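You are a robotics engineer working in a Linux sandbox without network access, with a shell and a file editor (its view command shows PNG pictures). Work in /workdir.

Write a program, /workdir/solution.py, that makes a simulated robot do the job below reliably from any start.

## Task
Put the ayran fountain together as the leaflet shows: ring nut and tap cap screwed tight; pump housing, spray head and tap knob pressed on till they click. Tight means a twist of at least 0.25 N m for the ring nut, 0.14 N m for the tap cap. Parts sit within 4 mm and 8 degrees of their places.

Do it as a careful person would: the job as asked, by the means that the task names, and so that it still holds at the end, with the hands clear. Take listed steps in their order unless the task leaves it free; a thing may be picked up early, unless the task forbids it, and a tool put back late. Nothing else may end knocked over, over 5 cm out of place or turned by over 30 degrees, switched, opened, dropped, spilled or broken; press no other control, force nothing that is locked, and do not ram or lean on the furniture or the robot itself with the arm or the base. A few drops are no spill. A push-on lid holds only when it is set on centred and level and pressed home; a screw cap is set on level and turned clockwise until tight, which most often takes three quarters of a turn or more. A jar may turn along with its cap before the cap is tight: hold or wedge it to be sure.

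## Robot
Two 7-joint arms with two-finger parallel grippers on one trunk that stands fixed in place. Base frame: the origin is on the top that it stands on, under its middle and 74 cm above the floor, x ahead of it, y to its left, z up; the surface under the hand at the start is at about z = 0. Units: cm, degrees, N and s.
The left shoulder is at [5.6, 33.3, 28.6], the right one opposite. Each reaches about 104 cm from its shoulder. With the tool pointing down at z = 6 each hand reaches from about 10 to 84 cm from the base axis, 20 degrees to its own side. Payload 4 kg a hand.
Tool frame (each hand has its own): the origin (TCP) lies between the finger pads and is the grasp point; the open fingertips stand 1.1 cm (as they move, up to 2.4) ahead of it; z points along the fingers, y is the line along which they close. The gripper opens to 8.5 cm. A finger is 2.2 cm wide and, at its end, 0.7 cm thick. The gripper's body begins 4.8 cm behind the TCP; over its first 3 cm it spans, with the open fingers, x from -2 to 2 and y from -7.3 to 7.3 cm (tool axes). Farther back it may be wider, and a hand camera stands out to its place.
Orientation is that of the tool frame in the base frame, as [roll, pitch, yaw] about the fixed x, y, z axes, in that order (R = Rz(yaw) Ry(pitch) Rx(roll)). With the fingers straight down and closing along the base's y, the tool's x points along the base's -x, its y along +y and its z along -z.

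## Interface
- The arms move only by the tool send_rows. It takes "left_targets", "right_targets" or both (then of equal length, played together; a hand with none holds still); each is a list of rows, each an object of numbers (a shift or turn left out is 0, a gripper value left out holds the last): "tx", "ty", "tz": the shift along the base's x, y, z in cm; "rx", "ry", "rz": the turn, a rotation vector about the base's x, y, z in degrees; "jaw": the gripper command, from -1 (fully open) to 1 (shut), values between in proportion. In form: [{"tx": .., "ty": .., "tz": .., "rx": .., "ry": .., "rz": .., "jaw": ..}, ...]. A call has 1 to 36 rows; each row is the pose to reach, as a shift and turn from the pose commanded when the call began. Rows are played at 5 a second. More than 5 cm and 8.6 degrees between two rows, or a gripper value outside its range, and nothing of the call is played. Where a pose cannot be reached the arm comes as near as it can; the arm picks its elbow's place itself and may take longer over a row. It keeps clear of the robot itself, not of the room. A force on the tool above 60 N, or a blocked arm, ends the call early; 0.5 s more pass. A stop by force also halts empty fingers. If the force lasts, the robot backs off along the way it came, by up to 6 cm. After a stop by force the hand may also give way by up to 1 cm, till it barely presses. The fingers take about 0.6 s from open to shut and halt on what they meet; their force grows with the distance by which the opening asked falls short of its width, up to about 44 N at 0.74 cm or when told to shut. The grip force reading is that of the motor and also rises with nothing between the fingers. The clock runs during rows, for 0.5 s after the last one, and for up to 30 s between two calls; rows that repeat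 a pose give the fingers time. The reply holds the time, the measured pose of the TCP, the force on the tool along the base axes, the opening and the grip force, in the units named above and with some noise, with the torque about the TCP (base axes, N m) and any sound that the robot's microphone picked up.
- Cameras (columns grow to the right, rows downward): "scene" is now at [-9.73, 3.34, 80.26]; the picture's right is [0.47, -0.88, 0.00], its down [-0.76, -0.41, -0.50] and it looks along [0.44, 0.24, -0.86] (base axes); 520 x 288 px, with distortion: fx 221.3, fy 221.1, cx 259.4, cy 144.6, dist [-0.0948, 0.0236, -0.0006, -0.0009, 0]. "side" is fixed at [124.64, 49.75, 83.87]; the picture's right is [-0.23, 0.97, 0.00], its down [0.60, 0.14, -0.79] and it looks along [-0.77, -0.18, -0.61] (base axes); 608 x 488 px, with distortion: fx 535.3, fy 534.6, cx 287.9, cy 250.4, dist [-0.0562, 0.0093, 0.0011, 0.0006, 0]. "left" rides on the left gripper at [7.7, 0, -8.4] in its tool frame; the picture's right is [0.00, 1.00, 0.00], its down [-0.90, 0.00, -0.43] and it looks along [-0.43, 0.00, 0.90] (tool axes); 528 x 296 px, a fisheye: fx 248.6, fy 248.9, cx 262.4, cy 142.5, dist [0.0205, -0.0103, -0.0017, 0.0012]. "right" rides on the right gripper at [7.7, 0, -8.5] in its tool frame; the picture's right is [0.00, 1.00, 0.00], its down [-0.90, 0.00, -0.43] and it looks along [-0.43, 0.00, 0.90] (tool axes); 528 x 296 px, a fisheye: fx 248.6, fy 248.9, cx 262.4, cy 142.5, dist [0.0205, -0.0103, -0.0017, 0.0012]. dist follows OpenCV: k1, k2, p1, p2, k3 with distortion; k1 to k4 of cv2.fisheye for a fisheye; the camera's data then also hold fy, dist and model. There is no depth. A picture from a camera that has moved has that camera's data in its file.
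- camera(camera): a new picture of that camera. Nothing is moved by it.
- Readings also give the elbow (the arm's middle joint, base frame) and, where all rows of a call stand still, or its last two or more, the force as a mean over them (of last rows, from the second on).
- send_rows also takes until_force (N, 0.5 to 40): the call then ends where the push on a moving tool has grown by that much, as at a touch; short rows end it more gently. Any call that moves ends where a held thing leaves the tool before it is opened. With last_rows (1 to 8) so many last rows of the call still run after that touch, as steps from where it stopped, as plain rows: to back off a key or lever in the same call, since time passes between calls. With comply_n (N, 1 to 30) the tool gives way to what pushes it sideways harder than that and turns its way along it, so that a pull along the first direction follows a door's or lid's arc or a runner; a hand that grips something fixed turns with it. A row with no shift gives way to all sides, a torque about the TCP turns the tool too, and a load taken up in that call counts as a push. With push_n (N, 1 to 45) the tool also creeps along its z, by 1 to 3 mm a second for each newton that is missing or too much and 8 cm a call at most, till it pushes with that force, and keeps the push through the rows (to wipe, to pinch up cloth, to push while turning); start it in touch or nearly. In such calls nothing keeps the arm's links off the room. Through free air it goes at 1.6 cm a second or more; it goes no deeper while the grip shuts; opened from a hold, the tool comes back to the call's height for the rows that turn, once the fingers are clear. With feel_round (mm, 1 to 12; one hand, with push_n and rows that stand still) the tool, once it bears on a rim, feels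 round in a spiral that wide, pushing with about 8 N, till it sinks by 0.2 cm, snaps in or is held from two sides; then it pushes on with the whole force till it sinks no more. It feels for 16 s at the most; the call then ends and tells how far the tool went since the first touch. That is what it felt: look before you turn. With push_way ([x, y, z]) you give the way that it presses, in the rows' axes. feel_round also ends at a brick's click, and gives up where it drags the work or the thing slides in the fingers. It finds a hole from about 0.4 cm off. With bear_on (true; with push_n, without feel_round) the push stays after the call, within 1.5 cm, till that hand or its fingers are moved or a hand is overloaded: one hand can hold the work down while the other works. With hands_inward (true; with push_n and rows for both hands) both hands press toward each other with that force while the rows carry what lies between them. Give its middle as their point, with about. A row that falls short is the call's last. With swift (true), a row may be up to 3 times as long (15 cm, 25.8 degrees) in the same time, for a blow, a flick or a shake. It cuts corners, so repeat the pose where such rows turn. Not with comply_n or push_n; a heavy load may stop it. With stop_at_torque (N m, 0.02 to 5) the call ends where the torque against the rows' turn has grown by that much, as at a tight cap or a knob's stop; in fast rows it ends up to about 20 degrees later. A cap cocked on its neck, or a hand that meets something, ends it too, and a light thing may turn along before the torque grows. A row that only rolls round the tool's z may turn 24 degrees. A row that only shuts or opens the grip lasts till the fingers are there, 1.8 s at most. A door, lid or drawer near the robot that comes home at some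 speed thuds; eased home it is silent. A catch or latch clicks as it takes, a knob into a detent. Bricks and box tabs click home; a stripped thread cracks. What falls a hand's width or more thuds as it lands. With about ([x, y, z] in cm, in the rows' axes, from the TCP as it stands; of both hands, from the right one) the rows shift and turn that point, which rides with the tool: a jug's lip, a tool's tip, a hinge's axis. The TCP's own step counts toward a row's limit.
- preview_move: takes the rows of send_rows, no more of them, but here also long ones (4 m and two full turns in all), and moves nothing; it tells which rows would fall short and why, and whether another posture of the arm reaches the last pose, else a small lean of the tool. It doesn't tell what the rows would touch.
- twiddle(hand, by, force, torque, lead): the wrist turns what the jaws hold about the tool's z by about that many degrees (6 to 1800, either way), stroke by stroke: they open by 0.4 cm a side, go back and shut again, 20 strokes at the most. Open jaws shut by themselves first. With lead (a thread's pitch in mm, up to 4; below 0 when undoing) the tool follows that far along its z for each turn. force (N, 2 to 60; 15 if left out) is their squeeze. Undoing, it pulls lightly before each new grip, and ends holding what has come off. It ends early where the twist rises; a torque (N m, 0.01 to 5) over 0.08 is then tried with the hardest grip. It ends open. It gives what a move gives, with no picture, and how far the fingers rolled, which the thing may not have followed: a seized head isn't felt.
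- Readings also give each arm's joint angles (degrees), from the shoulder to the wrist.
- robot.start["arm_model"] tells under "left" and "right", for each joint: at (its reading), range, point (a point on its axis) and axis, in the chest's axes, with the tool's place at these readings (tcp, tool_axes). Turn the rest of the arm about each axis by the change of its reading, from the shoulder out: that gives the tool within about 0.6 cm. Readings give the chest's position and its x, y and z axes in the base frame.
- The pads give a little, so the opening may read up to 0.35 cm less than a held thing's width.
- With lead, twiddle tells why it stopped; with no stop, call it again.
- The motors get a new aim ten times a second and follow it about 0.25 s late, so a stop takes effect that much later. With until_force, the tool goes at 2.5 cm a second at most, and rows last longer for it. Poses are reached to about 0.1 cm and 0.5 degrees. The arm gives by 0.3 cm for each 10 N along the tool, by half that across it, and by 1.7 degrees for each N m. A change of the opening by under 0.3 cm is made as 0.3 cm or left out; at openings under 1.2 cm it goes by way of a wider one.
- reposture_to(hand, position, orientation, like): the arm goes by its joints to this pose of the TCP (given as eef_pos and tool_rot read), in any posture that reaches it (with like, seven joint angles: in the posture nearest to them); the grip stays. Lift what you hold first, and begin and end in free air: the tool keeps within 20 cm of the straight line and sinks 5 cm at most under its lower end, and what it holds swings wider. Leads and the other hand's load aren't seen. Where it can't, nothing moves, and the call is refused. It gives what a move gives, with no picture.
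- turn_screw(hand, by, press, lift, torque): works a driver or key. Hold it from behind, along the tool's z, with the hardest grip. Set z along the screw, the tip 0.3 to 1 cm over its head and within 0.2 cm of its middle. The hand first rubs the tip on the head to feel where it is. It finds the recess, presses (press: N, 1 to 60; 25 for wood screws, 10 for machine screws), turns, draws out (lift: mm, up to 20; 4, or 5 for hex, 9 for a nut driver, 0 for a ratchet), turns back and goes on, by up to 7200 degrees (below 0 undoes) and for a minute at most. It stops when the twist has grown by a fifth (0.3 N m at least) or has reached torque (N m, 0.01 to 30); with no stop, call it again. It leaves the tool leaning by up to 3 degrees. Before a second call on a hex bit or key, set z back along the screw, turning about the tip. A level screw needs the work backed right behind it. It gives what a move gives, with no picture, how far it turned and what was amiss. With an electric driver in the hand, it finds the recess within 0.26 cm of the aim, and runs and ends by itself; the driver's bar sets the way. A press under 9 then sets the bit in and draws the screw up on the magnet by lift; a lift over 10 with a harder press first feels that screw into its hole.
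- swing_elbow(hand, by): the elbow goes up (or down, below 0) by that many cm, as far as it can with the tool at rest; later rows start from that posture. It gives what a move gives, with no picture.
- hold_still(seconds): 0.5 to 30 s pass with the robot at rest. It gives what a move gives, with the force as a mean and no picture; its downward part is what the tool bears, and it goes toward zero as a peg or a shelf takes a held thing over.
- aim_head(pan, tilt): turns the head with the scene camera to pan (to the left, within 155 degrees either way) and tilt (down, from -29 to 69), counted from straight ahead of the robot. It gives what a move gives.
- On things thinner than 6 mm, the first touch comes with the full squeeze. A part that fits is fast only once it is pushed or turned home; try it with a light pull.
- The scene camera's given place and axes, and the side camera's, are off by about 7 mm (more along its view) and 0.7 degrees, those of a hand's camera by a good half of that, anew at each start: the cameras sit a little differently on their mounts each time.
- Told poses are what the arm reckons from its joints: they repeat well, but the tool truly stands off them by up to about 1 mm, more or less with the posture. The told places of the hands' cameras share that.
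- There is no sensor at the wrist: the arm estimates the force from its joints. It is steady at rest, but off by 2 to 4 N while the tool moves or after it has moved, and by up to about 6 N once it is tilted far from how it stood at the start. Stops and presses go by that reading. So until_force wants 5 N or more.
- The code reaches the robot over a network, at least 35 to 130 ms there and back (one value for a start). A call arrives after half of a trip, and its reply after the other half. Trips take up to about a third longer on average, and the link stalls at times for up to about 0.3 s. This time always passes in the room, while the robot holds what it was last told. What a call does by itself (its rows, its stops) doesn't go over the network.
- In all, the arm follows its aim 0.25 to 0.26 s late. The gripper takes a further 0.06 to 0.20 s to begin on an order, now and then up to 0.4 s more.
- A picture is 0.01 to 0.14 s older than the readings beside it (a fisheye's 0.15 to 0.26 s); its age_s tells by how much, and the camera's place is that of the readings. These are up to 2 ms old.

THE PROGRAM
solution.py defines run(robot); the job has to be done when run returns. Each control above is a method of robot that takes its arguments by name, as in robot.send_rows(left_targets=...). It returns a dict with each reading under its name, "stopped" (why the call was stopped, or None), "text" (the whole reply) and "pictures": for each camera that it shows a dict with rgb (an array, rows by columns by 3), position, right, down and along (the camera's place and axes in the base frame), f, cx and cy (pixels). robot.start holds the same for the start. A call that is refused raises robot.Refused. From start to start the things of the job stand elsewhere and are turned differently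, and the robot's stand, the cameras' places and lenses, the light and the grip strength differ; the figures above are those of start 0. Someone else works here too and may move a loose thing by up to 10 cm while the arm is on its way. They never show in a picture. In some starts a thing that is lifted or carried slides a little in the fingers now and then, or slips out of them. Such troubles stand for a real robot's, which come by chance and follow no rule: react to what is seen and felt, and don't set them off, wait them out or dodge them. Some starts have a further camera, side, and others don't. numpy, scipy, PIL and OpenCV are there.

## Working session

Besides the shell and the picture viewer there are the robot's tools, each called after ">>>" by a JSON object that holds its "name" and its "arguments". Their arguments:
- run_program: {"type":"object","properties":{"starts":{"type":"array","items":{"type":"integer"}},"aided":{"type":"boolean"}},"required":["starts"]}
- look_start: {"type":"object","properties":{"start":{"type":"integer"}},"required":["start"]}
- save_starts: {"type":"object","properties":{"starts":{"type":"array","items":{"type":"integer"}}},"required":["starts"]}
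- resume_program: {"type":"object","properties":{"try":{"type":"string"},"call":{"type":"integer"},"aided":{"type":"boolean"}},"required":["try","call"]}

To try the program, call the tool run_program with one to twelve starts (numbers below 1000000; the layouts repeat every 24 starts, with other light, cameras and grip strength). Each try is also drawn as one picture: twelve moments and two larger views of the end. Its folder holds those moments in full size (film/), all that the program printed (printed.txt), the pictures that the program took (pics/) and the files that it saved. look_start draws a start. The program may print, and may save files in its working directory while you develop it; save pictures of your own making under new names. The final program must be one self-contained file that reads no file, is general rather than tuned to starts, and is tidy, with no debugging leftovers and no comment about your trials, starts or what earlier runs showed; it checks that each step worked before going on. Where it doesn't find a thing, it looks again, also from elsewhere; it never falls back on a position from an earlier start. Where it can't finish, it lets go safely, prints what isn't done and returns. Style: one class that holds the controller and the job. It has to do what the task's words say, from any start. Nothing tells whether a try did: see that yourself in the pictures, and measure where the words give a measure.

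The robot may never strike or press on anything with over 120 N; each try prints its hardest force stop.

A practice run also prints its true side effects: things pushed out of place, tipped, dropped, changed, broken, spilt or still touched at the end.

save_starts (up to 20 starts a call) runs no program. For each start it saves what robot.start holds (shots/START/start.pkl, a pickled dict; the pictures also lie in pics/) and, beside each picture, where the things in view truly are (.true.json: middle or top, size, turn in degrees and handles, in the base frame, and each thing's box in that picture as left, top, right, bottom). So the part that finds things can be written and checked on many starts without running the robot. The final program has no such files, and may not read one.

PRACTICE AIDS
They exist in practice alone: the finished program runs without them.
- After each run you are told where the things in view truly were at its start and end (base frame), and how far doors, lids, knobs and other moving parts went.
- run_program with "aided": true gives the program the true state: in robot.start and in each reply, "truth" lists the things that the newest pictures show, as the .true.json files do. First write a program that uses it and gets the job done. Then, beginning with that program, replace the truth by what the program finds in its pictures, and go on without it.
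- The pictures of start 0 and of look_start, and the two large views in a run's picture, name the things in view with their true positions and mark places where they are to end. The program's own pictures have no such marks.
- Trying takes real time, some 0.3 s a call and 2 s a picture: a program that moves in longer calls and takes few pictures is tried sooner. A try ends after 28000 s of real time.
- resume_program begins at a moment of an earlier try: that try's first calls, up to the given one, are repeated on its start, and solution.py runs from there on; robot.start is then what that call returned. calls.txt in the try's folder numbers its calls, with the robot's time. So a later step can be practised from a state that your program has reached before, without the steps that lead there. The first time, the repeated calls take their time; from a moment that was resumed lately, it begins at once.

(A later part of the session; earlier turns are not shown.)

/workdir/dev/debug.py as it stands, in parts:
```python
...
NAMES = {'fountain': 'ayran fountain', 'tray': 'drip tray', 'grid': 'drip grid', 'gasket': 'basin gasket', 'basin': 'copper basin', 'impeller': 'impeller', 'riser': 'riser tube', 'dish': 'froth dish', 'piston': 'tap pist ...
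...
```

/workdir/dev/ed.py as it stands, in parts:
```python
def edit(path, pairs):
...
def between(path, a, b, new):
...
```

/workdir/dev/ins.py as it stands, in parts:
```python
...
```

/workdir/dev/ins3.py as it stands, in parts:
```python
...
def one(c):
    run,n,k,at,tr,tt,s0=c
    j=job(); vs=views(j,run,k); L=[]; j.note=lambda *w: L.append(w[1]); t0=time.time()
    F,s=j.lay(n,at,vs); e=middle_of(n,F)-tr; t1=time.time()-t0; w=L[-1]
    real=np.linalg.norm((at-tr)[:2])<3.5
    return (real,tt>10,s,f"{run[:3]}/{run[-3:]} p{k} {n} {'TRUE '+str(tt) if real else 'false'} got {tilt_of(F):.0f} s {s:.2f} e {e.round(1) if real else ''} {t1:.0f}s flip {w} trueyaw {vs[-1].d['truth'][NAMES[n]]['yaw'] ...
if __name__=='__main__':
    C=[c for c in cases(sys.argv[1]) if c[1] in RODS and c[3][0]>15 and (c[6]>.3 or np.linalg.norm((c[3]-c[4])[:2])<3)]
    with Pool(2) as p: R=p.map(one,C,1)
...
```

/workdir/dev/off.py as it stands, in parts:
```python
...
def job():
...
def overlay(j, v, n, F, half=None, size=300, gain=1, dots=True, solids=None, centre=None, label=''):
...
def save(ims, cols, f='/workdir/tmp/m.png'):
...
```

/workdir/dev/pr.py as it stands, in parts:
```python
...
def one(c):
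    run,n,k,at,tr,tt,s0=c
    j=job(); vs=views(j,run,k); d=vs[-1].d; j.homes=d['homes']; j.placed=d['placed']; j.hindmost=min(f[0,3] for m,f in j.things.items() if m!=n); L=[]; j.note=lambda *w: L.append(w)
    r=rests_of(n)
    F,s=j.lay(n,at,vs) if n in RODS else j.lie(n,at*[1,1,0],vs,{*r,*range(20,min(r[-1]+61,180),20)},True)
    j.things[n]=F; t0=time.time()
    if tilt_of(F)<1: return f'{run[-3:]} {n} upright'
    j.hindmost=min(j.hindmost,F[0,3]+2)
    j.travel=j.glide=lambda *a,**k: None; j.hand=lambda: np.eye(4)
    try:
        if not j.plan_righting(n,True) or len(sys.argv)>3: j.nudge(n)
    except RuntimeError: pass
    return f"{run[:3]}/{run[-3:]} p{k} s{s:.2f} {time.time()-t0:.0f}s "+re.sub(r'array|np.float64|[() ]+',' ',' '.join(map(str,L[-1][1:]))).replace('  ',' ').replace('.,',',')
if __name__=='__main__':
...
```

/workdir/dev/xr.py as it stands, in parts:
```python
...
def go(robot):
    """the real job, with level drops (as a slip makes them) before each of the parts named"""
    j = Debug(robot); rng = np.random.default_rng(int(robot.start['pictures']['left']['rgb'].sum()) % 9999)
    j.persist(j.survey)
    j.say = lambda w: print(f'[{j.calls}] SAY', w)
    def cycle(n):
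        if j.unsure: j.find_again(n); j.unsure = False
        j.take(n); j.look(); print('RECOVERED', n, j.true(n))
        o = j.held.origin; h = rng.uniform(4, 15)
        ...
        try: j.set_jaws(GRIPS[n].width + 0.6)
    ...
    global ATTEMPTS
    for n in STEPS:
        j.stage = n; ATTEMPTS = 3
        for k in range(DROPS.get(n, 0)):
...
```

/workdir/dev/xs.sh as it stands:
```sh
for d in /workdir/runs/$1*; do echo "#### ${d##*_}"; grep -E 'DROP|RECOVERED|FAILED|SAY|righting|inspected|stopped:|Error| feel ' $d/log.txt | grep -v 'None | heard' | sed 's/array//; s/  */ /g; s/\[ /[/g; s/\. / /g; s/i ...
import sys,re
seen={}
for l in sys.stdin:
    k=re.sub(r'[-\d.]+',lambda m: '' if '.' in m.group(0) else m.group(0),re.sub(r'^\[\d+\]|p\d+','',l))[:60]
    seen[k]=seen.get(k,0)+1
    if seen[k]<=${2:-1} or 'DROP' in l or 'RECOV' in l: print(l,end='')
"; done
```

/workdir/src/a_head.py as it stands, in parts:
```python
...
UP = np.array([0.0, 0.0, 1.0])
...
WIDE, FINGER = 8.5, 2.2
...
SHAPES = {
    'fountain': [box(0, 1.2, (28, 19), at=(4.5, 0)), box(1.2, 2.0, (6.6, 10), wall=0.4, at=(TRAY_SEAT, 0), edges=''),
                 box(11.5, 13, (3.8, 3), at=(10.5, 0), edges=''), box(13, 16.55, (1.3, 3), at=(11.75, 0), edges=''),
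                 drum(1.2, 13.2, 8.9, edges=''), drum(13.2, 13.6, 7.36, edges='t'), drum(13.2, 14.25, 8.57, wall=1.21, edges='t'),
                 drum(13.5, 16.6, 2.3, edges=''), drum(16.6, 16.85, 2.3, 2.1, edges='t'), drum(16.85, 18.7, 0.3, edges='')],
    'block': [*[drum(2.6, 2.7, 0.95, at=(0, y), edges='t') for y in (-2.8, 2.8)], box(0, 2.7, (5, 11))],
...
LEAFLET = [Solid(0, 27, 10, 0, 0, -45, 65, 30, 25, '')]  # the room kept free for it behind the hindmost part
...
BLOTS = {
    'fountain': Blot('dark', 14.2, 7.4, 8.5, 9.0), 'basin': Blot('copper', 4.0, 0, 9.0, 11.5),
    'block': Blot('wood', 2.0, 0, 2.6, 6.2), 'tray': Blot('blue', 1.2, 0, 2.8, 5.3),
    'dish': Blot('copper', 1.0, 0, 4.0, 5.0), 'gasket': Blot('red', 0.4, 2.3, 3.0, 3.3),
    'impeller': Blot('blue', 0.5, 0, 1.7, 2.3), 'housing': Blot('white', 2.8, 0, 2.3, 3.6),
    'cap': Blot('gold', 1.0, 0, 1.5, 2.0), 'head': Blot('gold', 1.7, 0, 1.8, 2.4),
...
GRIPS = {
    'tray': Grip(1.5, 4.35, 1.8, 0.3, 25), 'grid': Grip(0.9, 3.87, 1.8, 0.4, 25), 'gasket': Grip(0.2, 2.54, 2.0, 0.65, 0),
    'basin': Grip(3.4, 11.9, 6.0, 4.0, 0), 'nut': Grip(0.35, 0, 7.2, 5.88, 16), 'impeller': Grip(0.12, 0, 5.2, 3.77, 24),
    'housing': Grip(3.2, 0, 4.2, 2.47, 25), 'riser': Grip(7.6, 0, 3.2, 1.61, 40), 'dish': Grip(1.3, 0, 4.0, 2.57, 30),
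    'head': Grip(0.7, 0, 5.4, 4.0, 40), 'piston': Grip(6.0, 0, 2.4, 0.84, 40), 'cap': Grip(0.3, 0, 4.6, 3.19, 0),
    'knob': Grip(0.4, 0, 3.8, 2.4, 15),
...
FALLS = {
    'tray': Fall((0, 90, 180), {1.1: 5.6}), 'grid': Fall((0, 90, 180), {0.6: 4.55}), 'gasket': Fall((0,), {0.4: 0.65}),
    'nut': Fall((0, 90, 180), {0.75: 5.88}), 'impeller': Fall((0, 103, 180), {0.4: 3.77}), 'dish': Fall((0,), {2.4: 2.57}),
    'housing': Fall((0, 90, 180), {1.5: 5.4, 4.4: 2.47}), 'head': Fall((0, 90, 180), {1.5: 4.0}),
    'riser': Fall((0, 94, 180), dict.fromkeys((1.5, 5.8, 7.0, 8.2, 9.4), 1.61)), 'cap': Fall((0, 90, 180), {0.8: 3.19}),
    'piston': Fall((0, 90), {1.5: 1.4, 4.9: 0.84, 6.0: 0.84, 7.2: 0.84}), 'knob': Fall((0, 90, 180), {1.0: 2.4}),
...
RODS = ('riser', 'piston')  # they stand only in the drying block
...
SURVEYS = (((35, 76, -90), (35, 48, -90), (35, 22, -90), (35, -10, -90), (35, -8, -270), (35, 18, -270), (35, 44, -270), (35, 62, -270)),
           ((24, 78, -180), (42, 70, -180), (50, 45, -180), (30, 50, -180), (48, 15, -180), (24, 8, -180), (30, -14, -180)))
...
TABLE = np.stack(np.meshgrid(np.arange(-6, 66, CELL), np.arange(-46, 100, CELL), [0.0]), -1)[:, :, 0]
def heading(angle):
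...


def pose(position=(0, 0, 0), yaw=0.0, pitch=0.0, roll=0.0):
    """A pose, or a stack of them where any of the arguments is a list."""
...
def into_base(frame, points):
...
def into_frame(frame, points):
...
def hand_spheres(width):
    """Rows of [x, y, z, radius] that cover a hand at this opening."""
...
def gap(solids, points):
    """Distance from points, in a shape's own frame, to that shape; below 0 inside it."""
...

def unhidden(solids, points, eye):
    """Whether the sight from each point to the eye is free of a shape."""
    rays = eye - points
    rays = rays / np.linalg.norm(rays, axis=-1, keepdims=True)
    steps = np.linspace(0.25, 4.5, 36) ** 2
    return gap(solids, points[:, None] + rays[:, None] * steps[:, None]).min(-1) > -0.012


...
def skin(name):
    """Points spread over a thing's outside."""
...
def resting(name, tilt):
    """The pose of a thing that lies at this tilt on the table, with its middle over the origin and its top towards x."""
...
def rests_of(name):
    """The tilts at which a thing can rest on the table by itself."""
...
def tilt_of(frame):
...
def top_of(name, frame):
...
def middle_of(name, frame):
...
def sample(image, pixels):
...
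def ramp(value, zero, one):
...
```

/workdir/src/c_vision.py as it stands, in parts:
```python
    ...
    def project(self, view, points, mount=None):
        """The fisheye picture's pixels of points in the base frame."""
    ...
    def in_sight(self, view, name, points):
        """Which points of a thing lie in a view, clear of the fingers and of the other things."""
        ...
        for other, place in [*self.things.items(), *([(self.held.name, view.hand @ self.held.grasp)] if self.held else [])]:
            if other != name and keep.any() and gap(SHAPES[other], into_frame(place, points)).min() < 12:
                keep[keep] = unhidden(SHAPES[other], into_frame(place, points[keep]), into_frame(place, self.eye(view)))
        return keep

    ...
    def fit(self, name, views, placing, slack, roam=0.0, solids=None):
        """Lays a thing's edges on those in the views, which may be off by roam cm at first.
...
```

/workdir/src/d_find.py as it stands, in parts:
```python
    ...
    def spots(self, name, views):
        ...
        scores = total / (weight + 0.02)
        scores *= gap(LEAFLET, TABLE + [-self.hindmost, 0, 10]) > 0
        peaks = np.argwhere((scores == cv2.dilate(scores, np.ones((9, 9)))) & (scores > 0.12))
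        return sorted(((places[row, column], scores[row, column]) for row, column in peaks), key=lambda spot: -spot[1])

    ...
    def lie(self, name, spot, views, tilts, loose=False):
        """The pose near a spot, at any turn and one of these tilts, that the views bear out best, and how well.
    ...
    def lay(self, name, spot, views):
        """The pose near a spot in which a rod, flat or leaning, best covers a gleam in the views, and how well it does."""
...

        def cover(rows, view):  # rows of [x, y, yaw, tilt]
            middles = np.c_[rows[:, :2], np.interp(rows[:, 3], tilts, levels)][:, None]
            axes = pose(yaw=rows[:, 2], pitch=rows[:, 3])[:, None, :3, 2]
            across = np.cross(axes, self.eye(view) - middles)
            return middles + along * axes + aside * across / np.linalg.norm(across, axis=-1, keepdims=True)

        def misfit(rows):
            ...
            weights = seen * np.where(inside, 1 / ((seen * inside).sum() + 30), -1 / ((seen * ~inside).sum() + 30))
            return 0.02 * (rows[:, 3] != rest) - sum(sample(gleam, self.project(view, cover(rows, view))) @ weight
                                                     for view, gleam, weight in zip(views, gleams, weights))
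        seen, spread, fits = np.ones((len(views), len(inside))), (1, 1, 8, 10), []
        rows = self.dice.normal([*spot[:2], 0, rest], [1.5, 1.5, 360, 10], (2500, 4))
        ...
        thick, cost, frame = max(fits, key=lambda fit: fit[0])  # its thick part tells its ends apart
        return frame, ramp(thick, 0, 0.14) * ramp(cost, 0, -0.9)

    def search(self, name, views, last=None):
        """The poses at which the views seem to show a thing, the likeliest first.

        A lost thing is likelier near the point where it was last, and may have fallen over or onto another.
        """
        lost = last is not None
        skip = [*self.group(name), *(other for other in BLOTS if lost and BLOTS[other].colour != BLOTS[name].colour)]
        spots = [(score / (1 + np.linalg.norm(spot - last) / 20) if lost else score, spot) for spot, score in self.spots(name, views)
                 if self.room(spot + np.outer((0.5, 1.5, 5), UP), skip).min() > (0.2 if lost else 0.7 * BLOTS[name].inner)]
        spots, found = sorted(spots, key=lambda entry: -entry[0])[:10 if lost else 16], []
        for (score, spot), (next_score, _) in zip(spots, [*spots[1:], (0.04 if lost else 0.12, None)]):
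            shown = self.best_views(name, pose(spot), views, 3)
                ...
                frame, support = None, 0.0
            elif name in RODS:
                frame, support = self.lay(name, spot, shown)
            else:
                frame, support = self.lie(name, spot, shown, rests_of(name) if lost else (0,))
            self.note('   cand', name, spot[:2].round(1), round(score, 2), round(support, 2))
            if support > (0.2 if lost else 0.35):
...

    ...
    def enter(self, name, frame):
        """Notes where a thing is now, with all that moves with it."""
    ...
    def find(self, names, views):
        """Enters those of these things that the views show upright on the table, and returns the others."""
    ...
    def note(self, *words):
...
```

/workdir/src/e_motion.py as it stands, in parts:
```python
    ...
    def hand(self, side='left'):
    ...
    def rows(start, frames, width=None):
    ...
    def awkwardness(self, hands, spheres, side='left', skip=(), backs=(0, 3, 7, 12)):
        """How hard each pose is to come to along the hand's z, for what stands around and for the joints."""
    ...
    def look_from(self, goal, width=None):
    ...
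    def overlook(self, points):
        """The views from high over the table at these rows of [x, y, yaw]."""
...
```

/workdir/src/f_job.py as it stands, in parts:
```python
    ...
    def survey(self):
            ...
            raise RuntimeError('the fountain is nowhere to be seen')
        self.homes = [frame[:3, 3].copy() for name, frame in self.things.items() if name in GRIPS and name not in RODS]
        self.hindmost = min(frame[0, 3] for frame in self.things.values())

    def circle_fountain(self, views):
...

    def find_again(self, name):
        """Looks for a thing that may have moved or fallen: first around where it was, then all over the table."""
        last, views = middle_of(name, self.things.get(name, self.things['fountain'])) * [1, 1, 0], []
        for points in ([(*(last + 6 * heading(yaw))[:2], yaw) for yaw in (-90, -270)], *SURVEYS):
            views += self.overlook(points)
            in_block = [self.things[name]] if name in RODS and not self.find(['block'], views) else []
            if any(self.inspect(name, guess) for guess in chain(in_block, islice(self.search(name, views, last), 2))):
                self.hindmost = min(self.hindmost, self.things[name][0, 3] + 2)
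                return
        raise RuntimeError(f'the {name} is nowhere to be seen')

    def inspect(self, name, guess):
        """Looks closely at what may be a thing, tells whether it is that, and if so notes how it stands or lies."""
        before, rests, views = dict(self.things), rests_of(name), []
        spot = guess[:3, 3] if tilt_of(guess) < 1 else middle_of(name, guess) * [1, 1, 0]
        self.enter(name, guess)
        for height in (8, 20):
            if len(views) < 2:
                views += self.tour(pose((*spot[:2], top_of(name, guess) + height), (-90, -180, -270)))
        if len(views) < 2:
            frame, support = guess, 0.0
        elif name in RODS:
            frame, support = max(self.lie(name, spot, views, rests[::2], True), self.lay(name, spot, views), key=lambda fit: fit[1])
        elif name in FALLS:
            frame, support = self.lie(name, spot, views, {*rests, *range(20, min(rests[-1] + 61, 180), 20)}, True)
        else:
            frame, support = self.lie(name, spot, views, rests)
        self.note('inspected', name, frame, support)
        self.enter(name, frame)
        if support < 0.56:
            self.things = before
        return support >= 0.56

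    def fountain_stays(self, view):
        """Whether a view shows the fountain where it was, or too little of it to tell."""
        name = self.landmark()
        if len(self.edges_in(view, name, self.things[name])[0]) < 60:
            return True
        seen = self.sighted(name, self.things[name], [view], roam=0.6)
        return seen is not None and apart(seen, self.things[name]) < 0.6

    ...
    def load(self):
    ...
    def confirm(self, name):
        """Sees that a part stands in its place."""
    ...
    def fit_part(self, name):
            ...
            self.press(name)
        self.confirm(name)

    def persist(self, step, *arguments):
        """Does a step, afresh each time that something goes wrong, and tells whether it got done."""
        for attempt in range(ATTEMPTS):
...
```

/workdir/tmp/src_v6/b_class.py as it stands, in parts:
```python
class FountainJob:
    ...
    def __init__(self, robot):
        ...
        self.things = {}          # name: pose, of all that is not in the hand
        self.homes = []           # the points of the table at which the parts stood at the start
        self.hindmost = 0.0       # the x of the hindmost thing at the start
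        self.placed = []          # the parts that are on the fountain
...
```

```bash
cd /workdir; sed -i 's/righting|inspected/righting|nudge|inspected/; s/cut -c1-130/cut -c1-150/' dev/xs.sh; dev/xs.sh 037 | sed 's/np.float64//g; s/array//g; s/(\[/[/g; s/\])/]/g' | grep -v "insp.* tilt 0 .*\] 0$" | head -150
```

```text
#### start285
RECOVERED tray ([49.1, 47.2, 7.5], -1.0, 0)
DROP tray 4 ([48.3, 48.2, 0 ], -6.0, 0)
RECOVERED tray ([49.4, 48.2, 7.9], -6.0, 0)
DROP tray 8 ([48.4, 47.5, 0 ], -9.0, 0)
RECOVERED grid ([53.8, 58.4, 7.6], 1.0, 0)
DROP grid 10 ([-4.9, 80.3, -74 ], -13.0, 0)
[186] insp grid p56 s0.33 tilt 64 at [38.17 52.64 0 ] true [-4.9, 80.3, -73.0] 0
[234] insp grid p70 s0.34 tilt 79 at [38.22 53.49 0 ] true [-4.9, 80.3, -73.0] 0
[247] insp grid p73 s0.41 tilt 89 at [32.25 74.6 0 ] true [-4.9, 80.3, -73.0] 0
[273] insp grid p83 s0.37 tilt 90 at [38.12 53.29 0 ] true [-4.9, 80.3, -73.0] 0
[286] insp grid p86 s0.40 tilt 88 at [32.22 74.47 0 ] true [-4.9, 80.3, -73.0] 0
[286] SAY grid: the grid is nowhere to be seen
[320] insp grid p94 s0.34 tilt 180 at [35.5 53.22 0 ] true [-4.9, 80.3, -73.0] 0
[416] insp grid p121 s0.39 tilt 86 at [32.17 74.07 0 ] true [-4.9, 80.3, -73.0] 0
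[448] insp grid p129 s0.23 tilt 83 at [43.45 76.13 0 ] true [-4.9, 80.3, -73.0] 0
[504] insp grid p143 s0.38 tilt 87 at [32.22 74.4 0 ] true [-4.9, 80.3, -73.0] 0
[531] insp grid p153 s0.30 tilt 80 at [38.09 53.61 0 ] true [-4.9, 80.3, -73.0] 0
FAILED grid ([-4.9, 80.3, -74 ], -13.0, 0)
[585] insp grid p165 s0.25 tilt 91 at [43.09 73.98 0 ] true [-4.9, 80.3, -73.0] 0
FAILED fit grid ([-4.9, 80.3, -74 ], -13.0, 0)
#### start286
RECOVERED tray ([48.8, 44.4, 7.8], -2.0, 0)
DROP tray 8 ([51.7, 44.1, 0 ], 12.0, 0)
RECOVERED tray ([52.8, 44.3, 7.9], 12.0, 0)
DROP tray 15 ([51 , 45.2, 0 ], 39.0, 0)
RECOVERED grid ([51 , 59.2, 7.5], -22.0, 0)
DROP grid 4 ([51.5, 58.4, 0 ], -13.0, 0)
RECOVERED grid ([53.6, 57.9, 7.5], -14.0, 0)
DROP grid 8 ([52.4, 55.6, 0 ], -63.0, 0)
RECOVERED gasket ([38 , 44.5, 8 ], 12.0, 0)
DROP gasket 14 ([38.7, 43.9, 13.7], 12.0, 12)
[318] insp gasket p92 s0.83 tilt 0 at [48.69 37.91 0 ] true [38.7, 43.9, 14.8] 12
RECOVERED gasket ([48.6, 38 , 8 ], -89.0, 179)
DROP gasket 9 ([50.5, 36.9, 0 ], -90.0, 180)
[357] insp gasket p103 s0.82 tilt 0 at [50.46 36.82 0 ] true [50.5, 36.9, 0.4] 180
RECOVERED gasket ([50.3, 36.9, 8 ], -88.0, 180)
DROP gasket 13 ([154.2, 49.6, -74 ], 54.0, 90)
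[435] SAY gasket: the gasket is nowhere to be seen
FAILED fit gasket ([154.2, 49.6, -74 ], 54.0, 90)
#### start287
RECOVERED tray ([49.9, 46.1, 7.8], 2.0, 0)
DROP tray 5 ([48.9, 46.1, 0 ], 7.0, 0)
RECOVERED tray ([50 , 46.3, 7.8], 7.0, 0)
DROP tray 8 ([50.2, 47.6, 0 ], 22.0, 0)
[158] send_rows stopped: stopped in row 6 (left hand): the held thing left the tool; the commanded pose is now the measured one | heard None
[158] SAY grid: it slipped out of the fingers
RECOVERED grid ([52.6, 57.5, 7.4], 9.0, 0)
DROP grid 13 ([52 , 58.2, 0 ], 1.0, 0)
RECOVERED grid ([54.2, 58.1, 7.5], 1.0, 0)
DROP grid 14 ([55.4, 54.5, 0 ], -41.0, 0)
RECOVERED gasket ([40.7, 43.3, 7.9], 6.0, 0)
DROP gasket 10 ([40.2, 44.4, 0 ], 6.0, 0)
RECOVERED gasket ([40.1, 44.4, 8 ], 8.0, 1)
DROP gasket 5 ([39.8, 43.9, 0 ], 8.0, 0)
RECOVERED gasket ([39.6, 43.9, 8 ], 5.0, 0)
DROP gasket 12 ([38.9, 45.6, 0 ], 4.0, 0)
[438] feel basin 17.07892352143793
[440] SAY basin: it would not go on
RECOVERED nut ([40.7, 53.9, 8 ], -9.0, 0)
DROP nut 12 ([42 , 51.9, 0 ], -9.0, 0)
RECOVERED nut ([42 , 51.9, 8 ], -9.0, 0)
DROP nut 11 ([40.9, 50 , 0 ], -7.0, 0)
[617] twiddle stopped: the twist at the wrist rose to the torque asked for | heard None
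RECOVERED impeller ([41.2, 64.7, 8 ], -11.0, 0)
DROP impeller 13 ([38.8, 63 , 0 ], -8.0, 0)
RECOVERED impeller ([38.8, 63 , 7.9], -8.0, 0)
DROP impeller 6 ([36.3, 66.1, 0 ], -2.0, 0)
RECOVERED impeller ([36.3, 66.1, 8 ], -1.0, 0)
DROP impeller 7 ([36 , 67.6, 0 ], -4.0, 0)
RECOVERED housing ([39.4, 76 , 8 ], 19.0, 0)
DROP housing 10 ([41.9, 78.7, 0 ], 24.0, 0)
RECOVERED housing ([41.9, 78.7, 8 ], 24.0, 0)
DROP housing 12 ([47.3, 73.6, 0 ], 48.0, 0)
[886] send_rows stopped: stopped in row 7 (left hand): the force on the tool changed by as much as was asked; the commanded pose now lies on the row's
RECOVERED riser ([31.3, 43.5, 8.2], 3.0, 0)
DROP riser 10 ([37.4, 39.3, -1 ], -171.0, 94)
[921] insp riser p262 s0.25 tilt 78 at [37.27 39.41 0 ] true [37.4, 39.3, 1.2] 94
[928] insp riser p265 s0.38 tilt 94 at [37.29 39.25 0 ] true [37.4, 39.3, 1.2] 94
[937] insp riser p268 s0.03 tilt 180 at [49.72 13.46 0 ] true [37.4, 39.3, 1.2] 94
[1010] insp riser p293 s0.47 tilt 67 at [36.66 39.74 0 ] true [37.4, 39.3, 1.2] 94
[1024] SAY riser: the riser is nowhere to be seen
[1096] insp riser p319 s0.44 tilt 114 at [36.5 39.76 0 ] true [37.4, 39.3, 1.2] 94
[1165] insp riser p344 s0.25 tilt 79 at [37.14 39.4 0 ] true [37.4, 39.3, 1.2] 94
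[1183] insp riser p350 s0.49 tilt 0 at [46.64 30.6 3 ] true [37.4, 39.3, 1.2] 94
FAILED riser ([37.4, 39.3, -1 ], -171.0, 94)
#### start288
RECOVERED tray ([51.3, 49.8, 7.9], 10.0, 0)
DROP tray 6 ([51.4, 48.8, 0 ], 8.0, 0)
RECOVERED tray ([52.4, 49.1, 7.9], 8.0, 0)
DROP tray 7 ([52.5, 48.9, 0 ], -11.0, 0)
RECOVERED grid ([51.7, 61.1, 7.5], 7.0, 0)
DROP grid 13 ([49.2, 59.6, 0 ], 10.0, 0)
RECOVERED grid ([51.3, 60 , 7.5], 10.0, 0)
DROP grid 12 ([52.4, 57.1, 0 ], -16.0, 0)
RECOVERED gasket ([40.4, 44.1, 8 ], -9.0, 0)
DROP gasket 7 ([40.7, 43.8, 0 ], -4.0, 0)
RECOVERED gasket ([40.6, 43.9, 8 ], -3.0, 0)
DROP gasket 7 ([41 , 43.9, 0 ], 14.0, 0)
RECOVERED gasket ([41.1, 44.1, 8.1], 12.0, 0)
DROP gasket 6 ([40.4, 40.3, 0 ], 9.0, 0)
RECOVERED nut ([36.2, 54.3, 8 ], 34.0, 0)
DROP nut 10 ([34.9, 52.2, 0 ], 30.0, 0)
RECOVERED nut ([34.9, 52.2, 8 ], 30.0, 0)
DROP nut 7 ([34.4, 52.7, 0 ], 31.0, 0)
[579] twiddle stopped: the twist at the wrist rose to the torque asked for | heard None
RECOVERED impeller ([33.6, 63.5, 7.9], -3.0, 0)
DROP impeller 11 ([35.2, 63.7, 11.3], -3.0, 4)
[629] insp impeller p175 s0.93 tilt 180 at [45.76 66.19 0 ] true [35.2, 63.7, 12.3] 4
[629] righting impeller 180 cost 7.3 least 7.0 (103, 0.4, 5, [0.], [47., 66., 3., -193., -33., 0.], [51., 60., 3., -30., 43., -0.])
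[670] insp impeller p183 s0.76 tilt 103 at [49.3 60.37 0 ] true [49.3, 60.3, 1.8] 103
[670] righting impeller 103 cost 1.2 least 0.5 (0, 0.4, 9, [0.1], [48., 61., 3., -29., -43., 0.], [50., 60., 2., -60., 60., -0.])
RECOVERED impeller ([49.5, 60.8, 7.7], 60.0, 0)
DROP impeller 13 ([50 , 61.3, 0 ], 43.0, 0)
RECOVERED impeller ([49.9, 61.3, 8 ], 44.0, 0)
DROP impeller 12 ([49.8, 61.3, 0 ], 42.0, 0)
RECOVERED housing ([40.6, 71.4, 8 ], -1.0, 0)
DROP housing 9 ([40.6, 65.9, 0 ], 1.0, 0)
RECOVERED housing ([40.5, 65.9, 8 ], 1.0, 0)
DROP housing 15 ([35.4, 66.1, 0 ], 2.0, 0)
[942] send_rows stopped: stopped in row 7 (left hand): the force on the tool changed by as much as was asked; the commanded pose now lies on the row's
RECOVERED riser ([23.2, 48.5, 8.2], -23.0, 0)
DROP riser 12 ([8.6, 52.3, -0.7], -72.0, 94)
[978] insp riser p262 s0.27 tilt 180 at [22.24 47.22 0 ] true [8.6, 52.3, 1.2] 94
[980] insp riser p263 s0.00 tilt 94 at [12.07 81.8 0 ] true [8.6, 52.3, 1.2] 94
[1025] insp riser p277 s0.44 tilt 0 at [40.07 19.52 0 ] true [8.6, 52.3, 1.2] 94
[1068] SAY riser: the riser is nowhere to be seen
[1103] insp riser p302 s0.00 tilt 116 at [12.13 81.03 0 ] true [8.6, 52.3, 1.2] 94
[1183] insp riser p330 s0.50 tilt 110 at [37 17.94 0 ] true [8.6, 52.3, 1.2] 94
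[1219] insp riser p340 s0.00 tilt 126 at [12.24 80.45 0 ] true [8.6, 52.3, 1.2] 94
[1299] insp riser p368 s0.36 tilt 119 at [24.31 49.51 0 ] true [8.6, 52.3, 1.2] 94
FAILED riser ([8.6, 52.3, -0.7], -72.0, 94)
```

```bash
cd /workdir; cat dev/f.sh; dev/f.sh 037_start285 138 175 | cut -c1-220; echo; dev/f.sh 037_start287 425 470 'travel' | cut -c1-220
```

```text
awk -v a=$2 -v b=$3 '{ if (match($0,/^\[[0-9]+\]/)) n=substr($0,2,RLENGTH-2)+0; if (n>=a && n<=b) print }' /workdir/runs/$1/log.txt | grep -v -E "${4:-travel|  lie|cand|sighted|lifted|plan |pressed}" | sed -E 's/  */ /g; s/the commanded pose is now the measured one//; s/stance \[[^]]*\]//; s/ F \[.*//; s/array//; s/stopped in row [0-9]+ //; s/\[ /[/g' | cut -c1-170
[141] hover tray p44 w 0.27  belief [-0.89 -4.37 -4.28] true [-0.79 -4.32 -4.36] tilt 0 to seat [-0.15 -0.08 -0. ] to axis [14.43 2.68]
[143] set tray 1.18 true (([45.7, 29.1, 1.2]), 10.0, 0)
[154] gripped grid p48 w 0.4  belief [-0.54 -3.91 -3.65] true [-0.4 -3.9 -3.72] tilt 0
RECOVERED grid (([53.8, 58.4, 7.6]), 1.0, 0)
[161] send_rows stopped: None | heard thud, thud
[162] hold_still stopped: None | heard thud
DROP grid 10 (([-4.9, 80.3, -74. ]), -13.0, 0)

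[428] sighted basin p131 sup 0.78 shift [-0.05 -0.14] err [-0.17 -0.17 0. ] yaw -0.6
[429] gripped basin p132 w 3.95  belief [11.9 -0.13 -5.71] true [11.87 -0.11 -5.71] tilt 0
[431] lifted basin p133 w 3.99  belief [11.9 -0.13 -5.71] true [11.97 -0. -7.35] tilt 3
[435] hover basin p134 w 3.99  belief [11.9 -0.13 -5.71] true [12.01 -0.02 -7.23] tilt 3 to seat [0.09 -0.16 -1.5 ] to axis [-0. -0.17]
[438] feel basin 17.07892352143793
[439] set basin 17.08 true (([31.30041122, 27.2528785 , 15.5 ]), 1.0, 4)
[440] SAY basin: it would not go on
[443] hover basin p136 w 3.99  belief [11.9 -0.13 -5.71] true [11.98 -0.11 -7.38] tilt 4 to seat [0.02 -0.07 -1.6 ] to axis [2.14 -29.25]
[445] feel basin 1.1689101814937537
[446] set basin 1.15 true (([33.44101907, -1.83114992, -0.3 ]), -10.0, 2)
[450] ==== basin t=840.8
[452] sighted fountain p137 sup 0.87 shift [-0.04 -0.04] err [-0.13 -0.05 0. ] yaw 0.1
[459] lie [(0, 3.0, 0.81, 179), (0, 3.0, 0.64, 95)]
[459] cand basin [33.2 -2. ] 0.88 0.81
```

```bash
cd /workdir/dev; ../dev/f.sh 037_start287 895 940 'travel|plan' | cut -c1-150; cat > t8.py <<'E'
from ins import *
ims=[]
for run,ks in (('037_start287',(255,256,260,261,262,263,264,265)),('037_start288',(257,258,264,265))):
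  for k in ks:
    j=job(); v=load(j,f'{run}/p{k:03d}_')[0]; j.things=dict(v.d['things']); j.table=v.d['table']; t=v.d['truth'][NAMES['riser']]
    F=pose([*t['centre'][:2],0],t['yaw']+90)@resting('riser',94)
    ims.append(overlay(j,v,'riser',F,half=100,size=300,dots=False,label=f'{run[-3:]} {k} z{v.hand[2,3]:.0f}'))
save(ims,4)
E
python t8.py
```

```text
[897] sighted riser p254 sup 0.65 shift [-0.03 0.08] err [0. -0.24 0. ]
[898] gripped riser p255 w 1.6  belief [-2.75 -0.02 -9.99] true [-3.05 -0.04 -9.88] tilt 0
[900] lifted riser p256 w 1.6  belief [-2.75 -0.02 -9.99] true [-3.03 -0.06 -9.87] tilt 0
RECOVERED riser (([31.3, 43.5, 8.2]), 3.0, 0)
DROP riser 10 (([37.4, 39.3, -1. ]), -171.0, 94)
[915] sighted block p260 sup 0.81 shift [-0.08 0.26] err [-0.1 -0.01 0. ] yaw -0.1
[915] whiteness [0. 1.5437988]
[915] found block [31.1 44.8] err [-0.1 -0.01 0. ] yaw -0.1
[921] lie [(180, 5.8, 0.2, -1), (180, 7.9, 0.11, -13), (0, 5.8, 0.26, -13), (0, 8.0, 0.14, -32)]
[921] lie [(106, -68, 0.348, 0.04), (78, 108, 0.343, 0.09)]
[921] inspected riser p262 support 0.25 tilt 78 at [37.27 39.41 0. ] true [37.4, 39.3, 1.2] 94
[921] lie [(65, -82, 0.662, 0.09), (114, 99, 0.642, 0.12)]
[921] cand riser [35.2 38.4] 0.39 0.59
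[921] lie [(130, 75, 0.356, 0.23), (50, -105, 0.484, 0.12)]
[921] cand riser [47.6 29.2] 0.32 0.4
[921] cand riser [29.2 17.6] 0.31 0.0
[921] cand riser [31.6 20.8] 0.27 0.0
[921] cand riser [51.2 16. ] 0.27 0.0
[921] lie [(94, -24, -0.0, 0.0), (94, 153, -0.0, 0.0)]
[921] cand riser [30.4 10. ] 0.25 -0.0
[921] lie [(122, 7, 0.616, 0.18), (50, -159, 0.605, 0.08)]
[921] cand riser [49.6 6.8] 0.24 0.68
[921] cand riser [52. 76.4] 0.24 0.0
[928] lie [(180, 5.2, 0.26, -13), (0, 5.2, 0.19, -40)]
[928] lie [(94, -76, 0.415, 0.1), (94, 103, 0.417, 0.12)]
[928] inspected riser p265 support 0.38 tilt 94 at [37.29 39.25 0. ] true [37.4, 39.3, 1.2] 94
[928] lie [(130, -144, 0.171, 0.08), (50, 12, 0.199, 0.16)]
[928] cand riser [31.6 48. ] 0.22 0.22
[928] cand riser [35.2 33.6] 0.18 0.0
[937] lie [(180, 5.3, 0.03, -59), (0, 5.2, 0.03, -141)]
[937] lie [(94, 20, -0.0, 0.0), (94, -160, -0.0, 0.0)]
[937] inspected riser p268 support 0.03 tilt 180 at [49.72 13.46 0. ] true [37.4, 39.3, 1.2] 94
```

View /workdir/tmp/m.png

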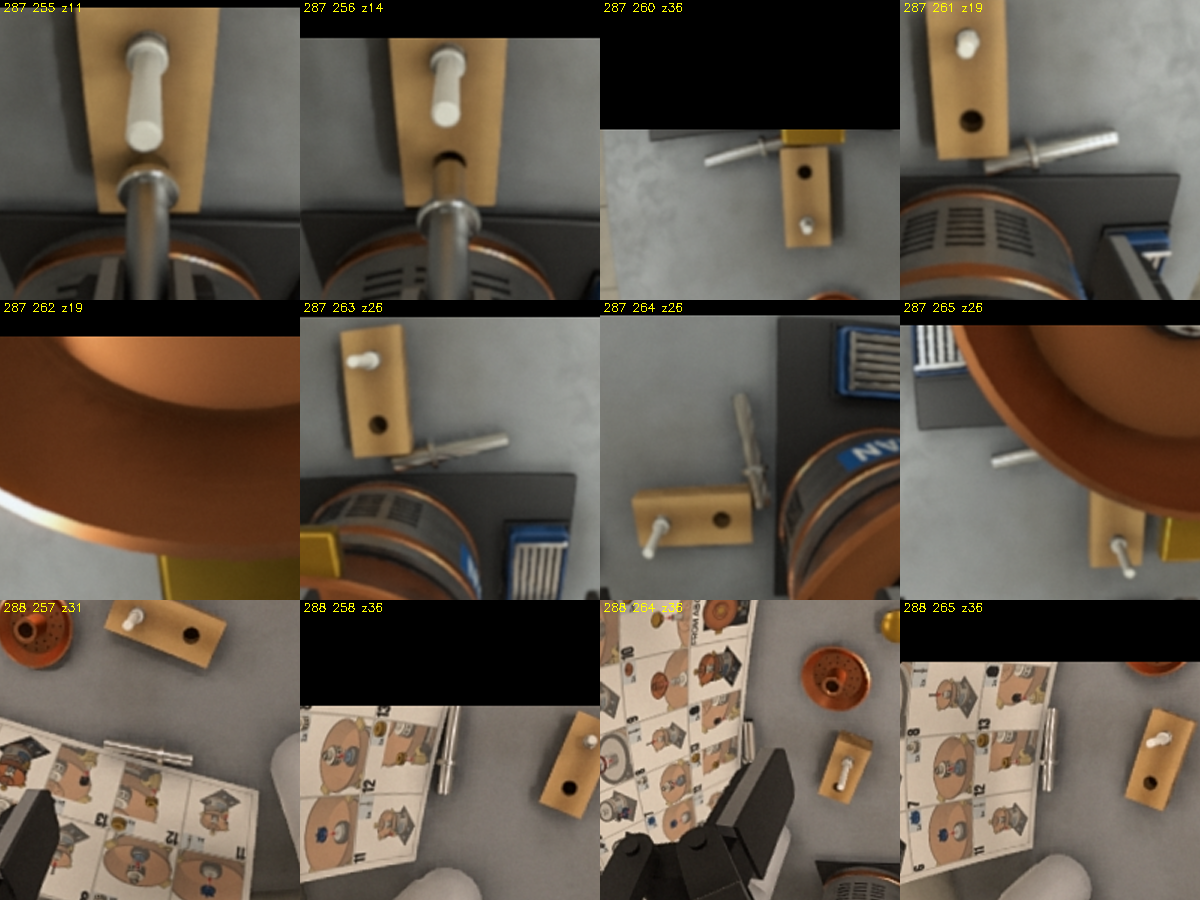

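```bash
cd /workdir/dev; python - <<'E'
from ed import *
edit('a_head.py',[("""def unhidden(solids, points, eye):
    \"\"\"Whether the sight from each point to the eye is free of a shape.\"\"\"
    rays = eye - points
    rays = rays / np.linalg.norm(rays, axis=-1, keepdims=True)
    steps = np.linspace(0.25, 4.5, 36) ** 2
""","""def unhidden(solids, points, eye, steps=np.linspace(0.25, 4.5, 36) ** 2):
    \"\"\"Whether the sight from each point to the eye is free of a shape at these distances.\"\"\"
    rays = eye - points
    rays = rays / np.linalg.norm(rays, axis=-1, keepdims=True)
""")])
edit('c_vision.py',[("""            if other != name and keep.any() and gap(SHAPES[other], into_frame(place, points)).min() < 12:
                keep[keep] = unhidden(SHAPES[other], into_frame(place, points[keep]), into_frame(place, self.eye(view)))
""","""            if other == name or not keep.any():
                continue
            shown, eye = into_frame(place, points[keep]), into_frame(place, self.eye(view))
            middle, steps = shown.mean(0), np.arange(0.1, min(np.linalg.norm(eye - shown, axis=1).min(), 32), 0.3)
            sight = middle + np.outer(steps, eye - middle) / np.linalg.norm(eye - middle)
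            near = gap(SHAPES[other], sight) < np.linalg.norm(shown - middle, axis=1).max()
            if near.any():
                keep[keep] = unhidden(SHAPES[other], shown, eye, steps[near])
""")])
edit('d_find.py',[("""        scores *= gap(LEAFLET, TABLE + [-self.hindmost, 0, 10]) > 0
        peaks = np.argwhere((scores == cv2.dilate(scores, np.ones((9, 9)))) & (scores > 0.12))
""","""        scores *= 0.2 + 0.8 * ramp(gap(LEAFLET, TABLE + [-self.hindmost, 0, 10]), -9, 0)  # the leaflet shows the same things
        peaks = np.argwhere((scores == cv2.dilate(scores, np.ones((9, 9)))) & (scores > 0.12))
"""),
("""        def cover(rows, view):  # rows of [x, y, yaw, tilt]
            middles = np.c_[rows[:, :2], np.interp(rows[:, 3], tilts, levels)][:, None]
            axes = pose(yaw=rows[:, 2], pitch=rows[:, 3])[:, None, :3, 2]
            across = np.cross(axes, self.eye(view) - middles)
            return middles + along * axes + aside * across / np.linalg.norm(across, axis=-1, keepdims=True)
""","""        def axis(rows, places):  # rows of [x, y, yaw, tilt]
            middles = np.c_[rows[:, :2], np.interp(rows[:, 3], tilts, levels)]
            return middles[:, None] + places * pose(yaw=rows[:, 2], pitch=rows[:, 3])[:, None, :3, 2]

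        def cover(rows, view):
            points = axis(rows, along)
            across = np.cross(points[:, -1:] - points[:, :1], self.eye(view) - points[:, :1])
            return points + aside * across / np.linalg.norm(across, axis=-1, keepdims=True)
"""),
("""            return 0.02 * (rows[:, 3] != rest) - sum(sample(gleam, self.project(view, cover(rows, view))) @ weight
                                                     for view, gleam, weight in zip(views, gleams, weights))
""","""            covered = sum(sample(gleam, self.project(view, cover(rows, view))) @ weight for view, gleam, weight in zip(views, gleams, weights))
            room = self.room(axis(rows, np.linspace(-length / 2, length / 2, 9)[:, None]), (name,)).min(1)
            return 0.3 * ramp(room, 0.2, -0.3) + (rows[:, 3] != rest) * (0.02 + 0.2 * ramp(room, 1.3, 2.0)) - covered
"""),
("""    def search(self, name, views, last=None):""","""    def search(self, name, views, last=None, tried=()):"""),
("may have fallen over or onto another.\n        \"\"\"\n        lost","may have fallen over or onto another.\n        Places already tried are left out.\n        \"\"\"\n        lost"),
("""> (0.2 if lost else 0.7 * BLOTS[name].inner)]
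""","""> (0.2 if lost else 0.7 * BLOTS[name].inner)
                 and all(np.linalg.norm((spot - place)[:2]) > 1.5 for place in tried)]
""")])
between('f_job.py',"    def find_again(","    def fountain_stays(",'''    def find_again(self, name):
        """Looks for a thing that may have moved or fallen: first around where it was, then all over the table."""
        last, views, tried = middle_of(name, self.things.get(name, self.things['fountain'])) * [1, 1, 0], [], []
        for points in ([(*(last + 6 * heading(yaw))[:2], yaw) for yaw in (-90, -270)], *SURVEYS):
            views += self.overlook(points)
            in_block = [self.things[name]] if name in RODS and not self.find(['block'], views) else []
            for guess in chain(in_block, islice(self.search(name, views, last, tried), 2)):
                if self.inspect(name, guess, views[-1]):
                    self.hindmost = min(self.hindmost, middle_of(name, self.things[name])[0] + 2)
                    return
                tried.append(middle_of(name, guess))
        raise RuntimeError(f'the {name} is nowhere to be seen')

    def close_views(self, name, view):
        """Looks at a thing from up to three sides, from where least hides it. Any view with open fingers tells how the camera sees."""
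        frame, chosen = self.things[name], []
        yaws, backs, heights = np.array(list(product(range(-330, -29, 30), (0, 6, 12), (8, 14, 22)))).T
        hands = pose((*middle_of(name, frame)[:2], top_of(name, frame)), yaws) @ pose(np.c_[-backs, 0 * backs, heights])
        outlooks = [SimpleNamespace(**{**vars(view), 'camera': hand @ np.linalg.inv(view.hand) @ view.camera}) for hand in hands]
        worths = np.array([self.in_sight(outlook, name, into_base(frame, skin(name)) + UP / 2).mean() for outlook in outlooks])
        worths -= (backs + heights + abs(yaws + 180) / 30) / 100 + self.awkwardness(hands, hand_spheres(WIDE), backs=(0,))
        while len(chosen) < 3 and worths.max() > 0:
            chosen.append(worths.argmax())
            worths -= ramp(abs((yaws - yaws[chosen[-1]] + 180) % 360 - 180), 90, 0)
        return [self.look_from(hands[index], WIDE) for index in sorted(chosen, reverse=True)]

    def inspect(self, name, guess, view):
        """Looks closely at what may be a thing, tells whether it is that, and if so notes how it stands or lies."""
        before, rests, enough = dict(self.things), rests_of(name), 0.56
        spot = guess[:3, 3] if tilt_of(guess) < 1 else middle_of(name, guess) * [1, 1, 0]
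        self.enter(name, guess)
        views = self.close_views(name, view)
        if len(views) < 2:
            frame, support = guess, 0.0
        elif name in FALLS:
            frame, support = self.lie(name, spot, views, rests[::2] if name in RODS else {*rests, *range(20, min(rests[-1] + 61, 180), 20)}, True)
            if name in RODS and support < enough:
                (frame, support), enough = self.lay(name, spot, views), 0.35
        else:
            frame, support = self.lie(name, spot, views, rests)
        self.note('inspected', name, frame, support)
        self.enter(name, frame)
        if support < enough:
            self.things = before
        return support >= enough

''')
edit('f_job.py',[("""        self.hindmost = min(frame[0, 3] for frame in self.things.values())
""","""        self.hindmost = min(frame[0, 3] for frame in self.things.values())
""")])
s=open('ins3.py').read()
s=s.replace("real=np.linalg.norm((at-tr)[:2])<3.5","real=np.linalg.norm((at-tr)[:2])<3.5 or np.linalg.norm(e)<1").replace("[-40:]","[-60:]").replace("c[6]>.3 or","c[6]>.24 or")
open('ins3.py','w').write(s)
E
OMP_NUM_THREADS=1 python ins3.py '03[3-7]*' | sed 's/np.float[0-9]*//g; s/trueyaw.*//; s/ flip//; s/  */ /g'
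```

```text
033/255 p575 riser false got 124 s 0.16 e 2s [(124, -136, 0.145, 0.15), (50, 47, 0.158, 0.11)] 
037/288 p330 riser false got 90 s 0.00 e 2s [(90, 178, 0.099, 0.06), (90, -1, -0.005, 0.1)] 
037/288 p262 riser false got 94 s 0.03 e 2s [(94, -24, 0.098, 0.04), (94, 155, 0.082, 0.05)] 
034/257 p167 riser false got 94 s 0.04 e 2s [(94, 24, 0.095, 0.03), (94, -151, 0.101, 0.05)] 
034/257 p216 riser false got 124 s 0.10 e 2s [(60, -81, 0.149, 0.15), (124, 99, 0.093, 0.34)] 
037/288 p277 riser false got 128 s 0.17 e 2s [(57, -95, 0.169, 0.23), (128, 82, 0.151, 0.23)] 
037/287 p325 riser false got 130 s 0.18 e 2s [(130, 84, 0.16, 0.22), (50, -98, 0.186, 0.14)] 
037/288 p293 riser false got 128 s 0.22 e 2s [(52, -83, 0.213, 0.23), (128, 97, 0.197, 0.24)] 
037/287 p350 riser false got 55 s 0.24 e 2s [(121, 90, 0.136, 0.14), (55, -95, 0.214, 0.21)] 
033/260 p283 riser false got 94 s 0.27 e 1s [(94, 63, 0.239, 0.18), (94, -117, 0.257, 0.14)] 
033/257 p347 piston false got 120 s 0.30 e 2s [(120, 79, 0.267, 0.18), (55, -103, 0.195, 0.14)] 
033/260 p351 piston false got 114 s 0.32 e 1s [(114, 55, 0.292, 0.19), (55, -121, 0.258, 0.16)] 
033/260 p220 riser false got 94 s 0.44 e 2s [(94, 160, 0.403, 0.1), (94, -21, 0.397, 0.17)] 
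033/260 p266 riser false got 94 s 0.45 e 2s [(94, -22, 0.405, 0.14), (94, 160, 0.404, 0.11)] 
033/260 p344 piston false got 90 s 0.53 e 1s [(90, -16, 0.478, 0.27), (90, 156, 0.378, 0.21)] 
033/260 p325 piston false got 90 s 0.53 e 1s [(90, -16, 0.481, 0.25), (90, 156, 0.38, 0.21)] 
036/284 p81 riser TRUE 0 got 94 s 0.04 e [ 1.8 -5.3 -6.8] 2s [(94, 113, 0.167, 0.03), (94, -66, 0.154, 0.03)] 
034/262 p108 riser TRUE 0 got 127 s 0.17 e [-0.3 -1.7 -2. ] 1s [(127, -37, 0.149, 0.18), (50, 147, 0.131, 0.09)] 
034/262 p163 riser TRUE 86 got 94 s 0.11 e [ 0.1 0.1 -0.2] 2s [(94, -110, 0.339, 0.04), (94, 67, 0.345, 0.03)] 
034/262 p231 riser TRUE 86 got 94 s 0.27 e [-0. 0.2 -0.2] 2s [(94, 67, 0.297, 0.06), (94, -110, 0.268, 0.13)] 
036/263 p80 riser TRUE 109 got 105 s 0.53 e [-0.5 -0. -0.3] 1s [(105, -87, 0.664, 0.1), (73, 94, 0.667, 0.03)] 
037/287 p262 riser TRUE 94 got 94 s 0.59 e [ 0.2 -0. 0. ] 1s [(94, 102, 0.702, 0.11), (94, -74, 0.694, 0.01)] 
036/263 p97 riser TRUE 107 got 108 s 0.64 e [-0.4 0.1 0.1] 2s [(108, -97, 0.572, 0.18), (72, 83, 0.547, 0.06)] 
034/262 p101 riser TRUE 94 got 94 s 0.66 e [0.1 0. 0. ] 2s [(94, 179, 0.591, 0.23), (94, -2, 0.54, 0.07)] 
036/263 p105 riser TRUE 107 got 108 s 0.66 e [-0.4 0.1 0.1] 1s [(108, -98, 0.593, 0.2), (72, 83, 0.594, 0.06)] 
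037/287 p278 riser TRUE 94 got 94 s 0.66 e [ 0.2 -0. 0. ] 1s [(94, 102, 0.702, 0.12), (94, -75, 0.687, 0.02)] 
036/263 p90 riser TRUE 109 got 108 s 0.66 e [-0.4 -0. -0. ] 2s [(108, -84, 0.595, 0.21), (72, 96, 0.584, 0.05)] 
033/257 p319 piston TRUE 75 got 71 s 0.66 e [-0. -0. 0.3] 1s [(71, 48, 0.598, 0.48), (103, -127, 0.419, 0.27)] 
033/255 p546 riser TRUE 94 got 94 s 0.68 e [0. 0. 0.] 2s [(94, -151, 0.608, 0.24), (94, 29, 0.556, 0.06)] 
036/263 p83 riser TRUE 109 got 108 s 0.70 e [-0.4 -0. -0. ] 2s [(108, -84, 0.627, 0.22), (72, 96, 0.619, 0.05)] 
034/262 p84 riser TRUE 107 got 108 s 0.70 e [0.2 0.1 0.1] 2s [(72, -74, 0.613, 0.05), (108, 106, 0.634, 0.26)] 
033/255 p562 riser TRUE 94 got 94 s 0.71 e [0.1 0.2 0. ] 2s [(94, 122, 0.638, 0.22), (94, -60, 0.606, 0.06)] 
033/257 p221 riser TRUE 80 got 78 s 0.73 e [-0.2 0. 0.3] 2s [(102, 31, 0.682, 0.06), (78, -149, 0.659, 0.27)] 
036/281 p99 riser TRUE 94 got 94 s 0.73 e [-0.2 -0.1 0. ] 2s [(94, -120, 0.661, 0.24), (88, 60, 0.635, 0.09)] 
036/281 p116 riser TRUE 94 got 94 s 0.74 e [-0.1 -0.1 0. ] 1s [(94, -129, 0.667, 0.24), (94, 50, 0.622, 0.11)] 
036/281 p148 riser TRUE 94 got 94 s 0.75 e [-0.2 -0. 0. ] 2s [(94, -129, 0.671, 0.24), (89, 50, 0.654, 0.13)] 
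034/262 p91 riser TRUE 107 got 108 s 0.76 e [ 0.1 -0. 0.1] 2s [(108, 119, 0.68, 0.25), (71, -61, 0.656, 0.03)] 
036/281 p91 riser TRUE 94 got 94 s 0.76 e [-0.2 0. 0. ] 2s [(94, -116, 0.682, 0.26), (87, 64, 0.654, 0.06)] 
033/260 p316 piston TRUE 90 got 90 s 0.81 e [ 0.1 -0.1 0. ] 1s [(90, 18, 0.733, 0.47), (90, -169, 0.439, 0.3)] 
```

```bash
cd /workdir/dev; python - <<'E'
from ed import *
edit('d_find.py',[("ramp(cost, 0, -0.9)","ramp(cost, 0, -0.83)")])
edit('f_job.py',[("""        before, rests, enough = dict(self.things), rests_of(name), 0.56
""","""        before, rests = dict(self.things), rests_of(name)
"""),
("""        elif name in FALLS:
            frame, support = self.lie(name, spot, views, rests[::2] if name in RODS else {*rests, *range(20, min(rests[-1] + 61, 180), 20)}, True)
            if name in RODS and support < enough:
                (frame, support), enough = self.lay(name, spot, views), 0.35
""","""        elif name in RODS:
            frame, support = max(self.lie(name, spot, views, rests[::2], True), self.lay(name, spot, views), key=lambda fit: fit[1])
        elif name in FALLS:
            frame, support = self.lie(name, spot, views, {*rests, *range(20, min(rests[-1] + 61, 180), 20)}, True)
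"""),
("if support < enough:\n            self.things = before\n        return support >= enough","if support < 0.56:\n            self.things = before\n        return support >= 0.56"),
("""        self.homes = [frame[:3, 3].copy() for name, frame in self.things.items() if name in GRIPS and name not in RODS]
        self.hindmost = min(frame[0, 3] for frame in self.things.values())
""","""        self.homes = np.array([frame[:3, 3] for name, frame in self.things.items() if name not in RODS])
        self.hindmost = self.homes[:, 0].min()
"""),
("""        self.confirm(name)

    def persist""","""        self.confirm(name)
        self.hindmost = self.homes[:, 0].min()

    def persist""")])
edit('b_class.py',[("the points of the table at which the parts stood at the start","the points of the table at which things stood at the start"),
("# the x of the hindmost thing at the start","# the x of the hindmost of those, or of a part that has strayed behind them")])
s=open('xr.py').read().replace("ATTEMPTS = 3","ATTEMPTS = 2")
open('xr.py','w').write(s)
E
cd ..; dev/xr.sh "riser=3, head=1, piston=3" 4
```

```text
1510 solution.py
```

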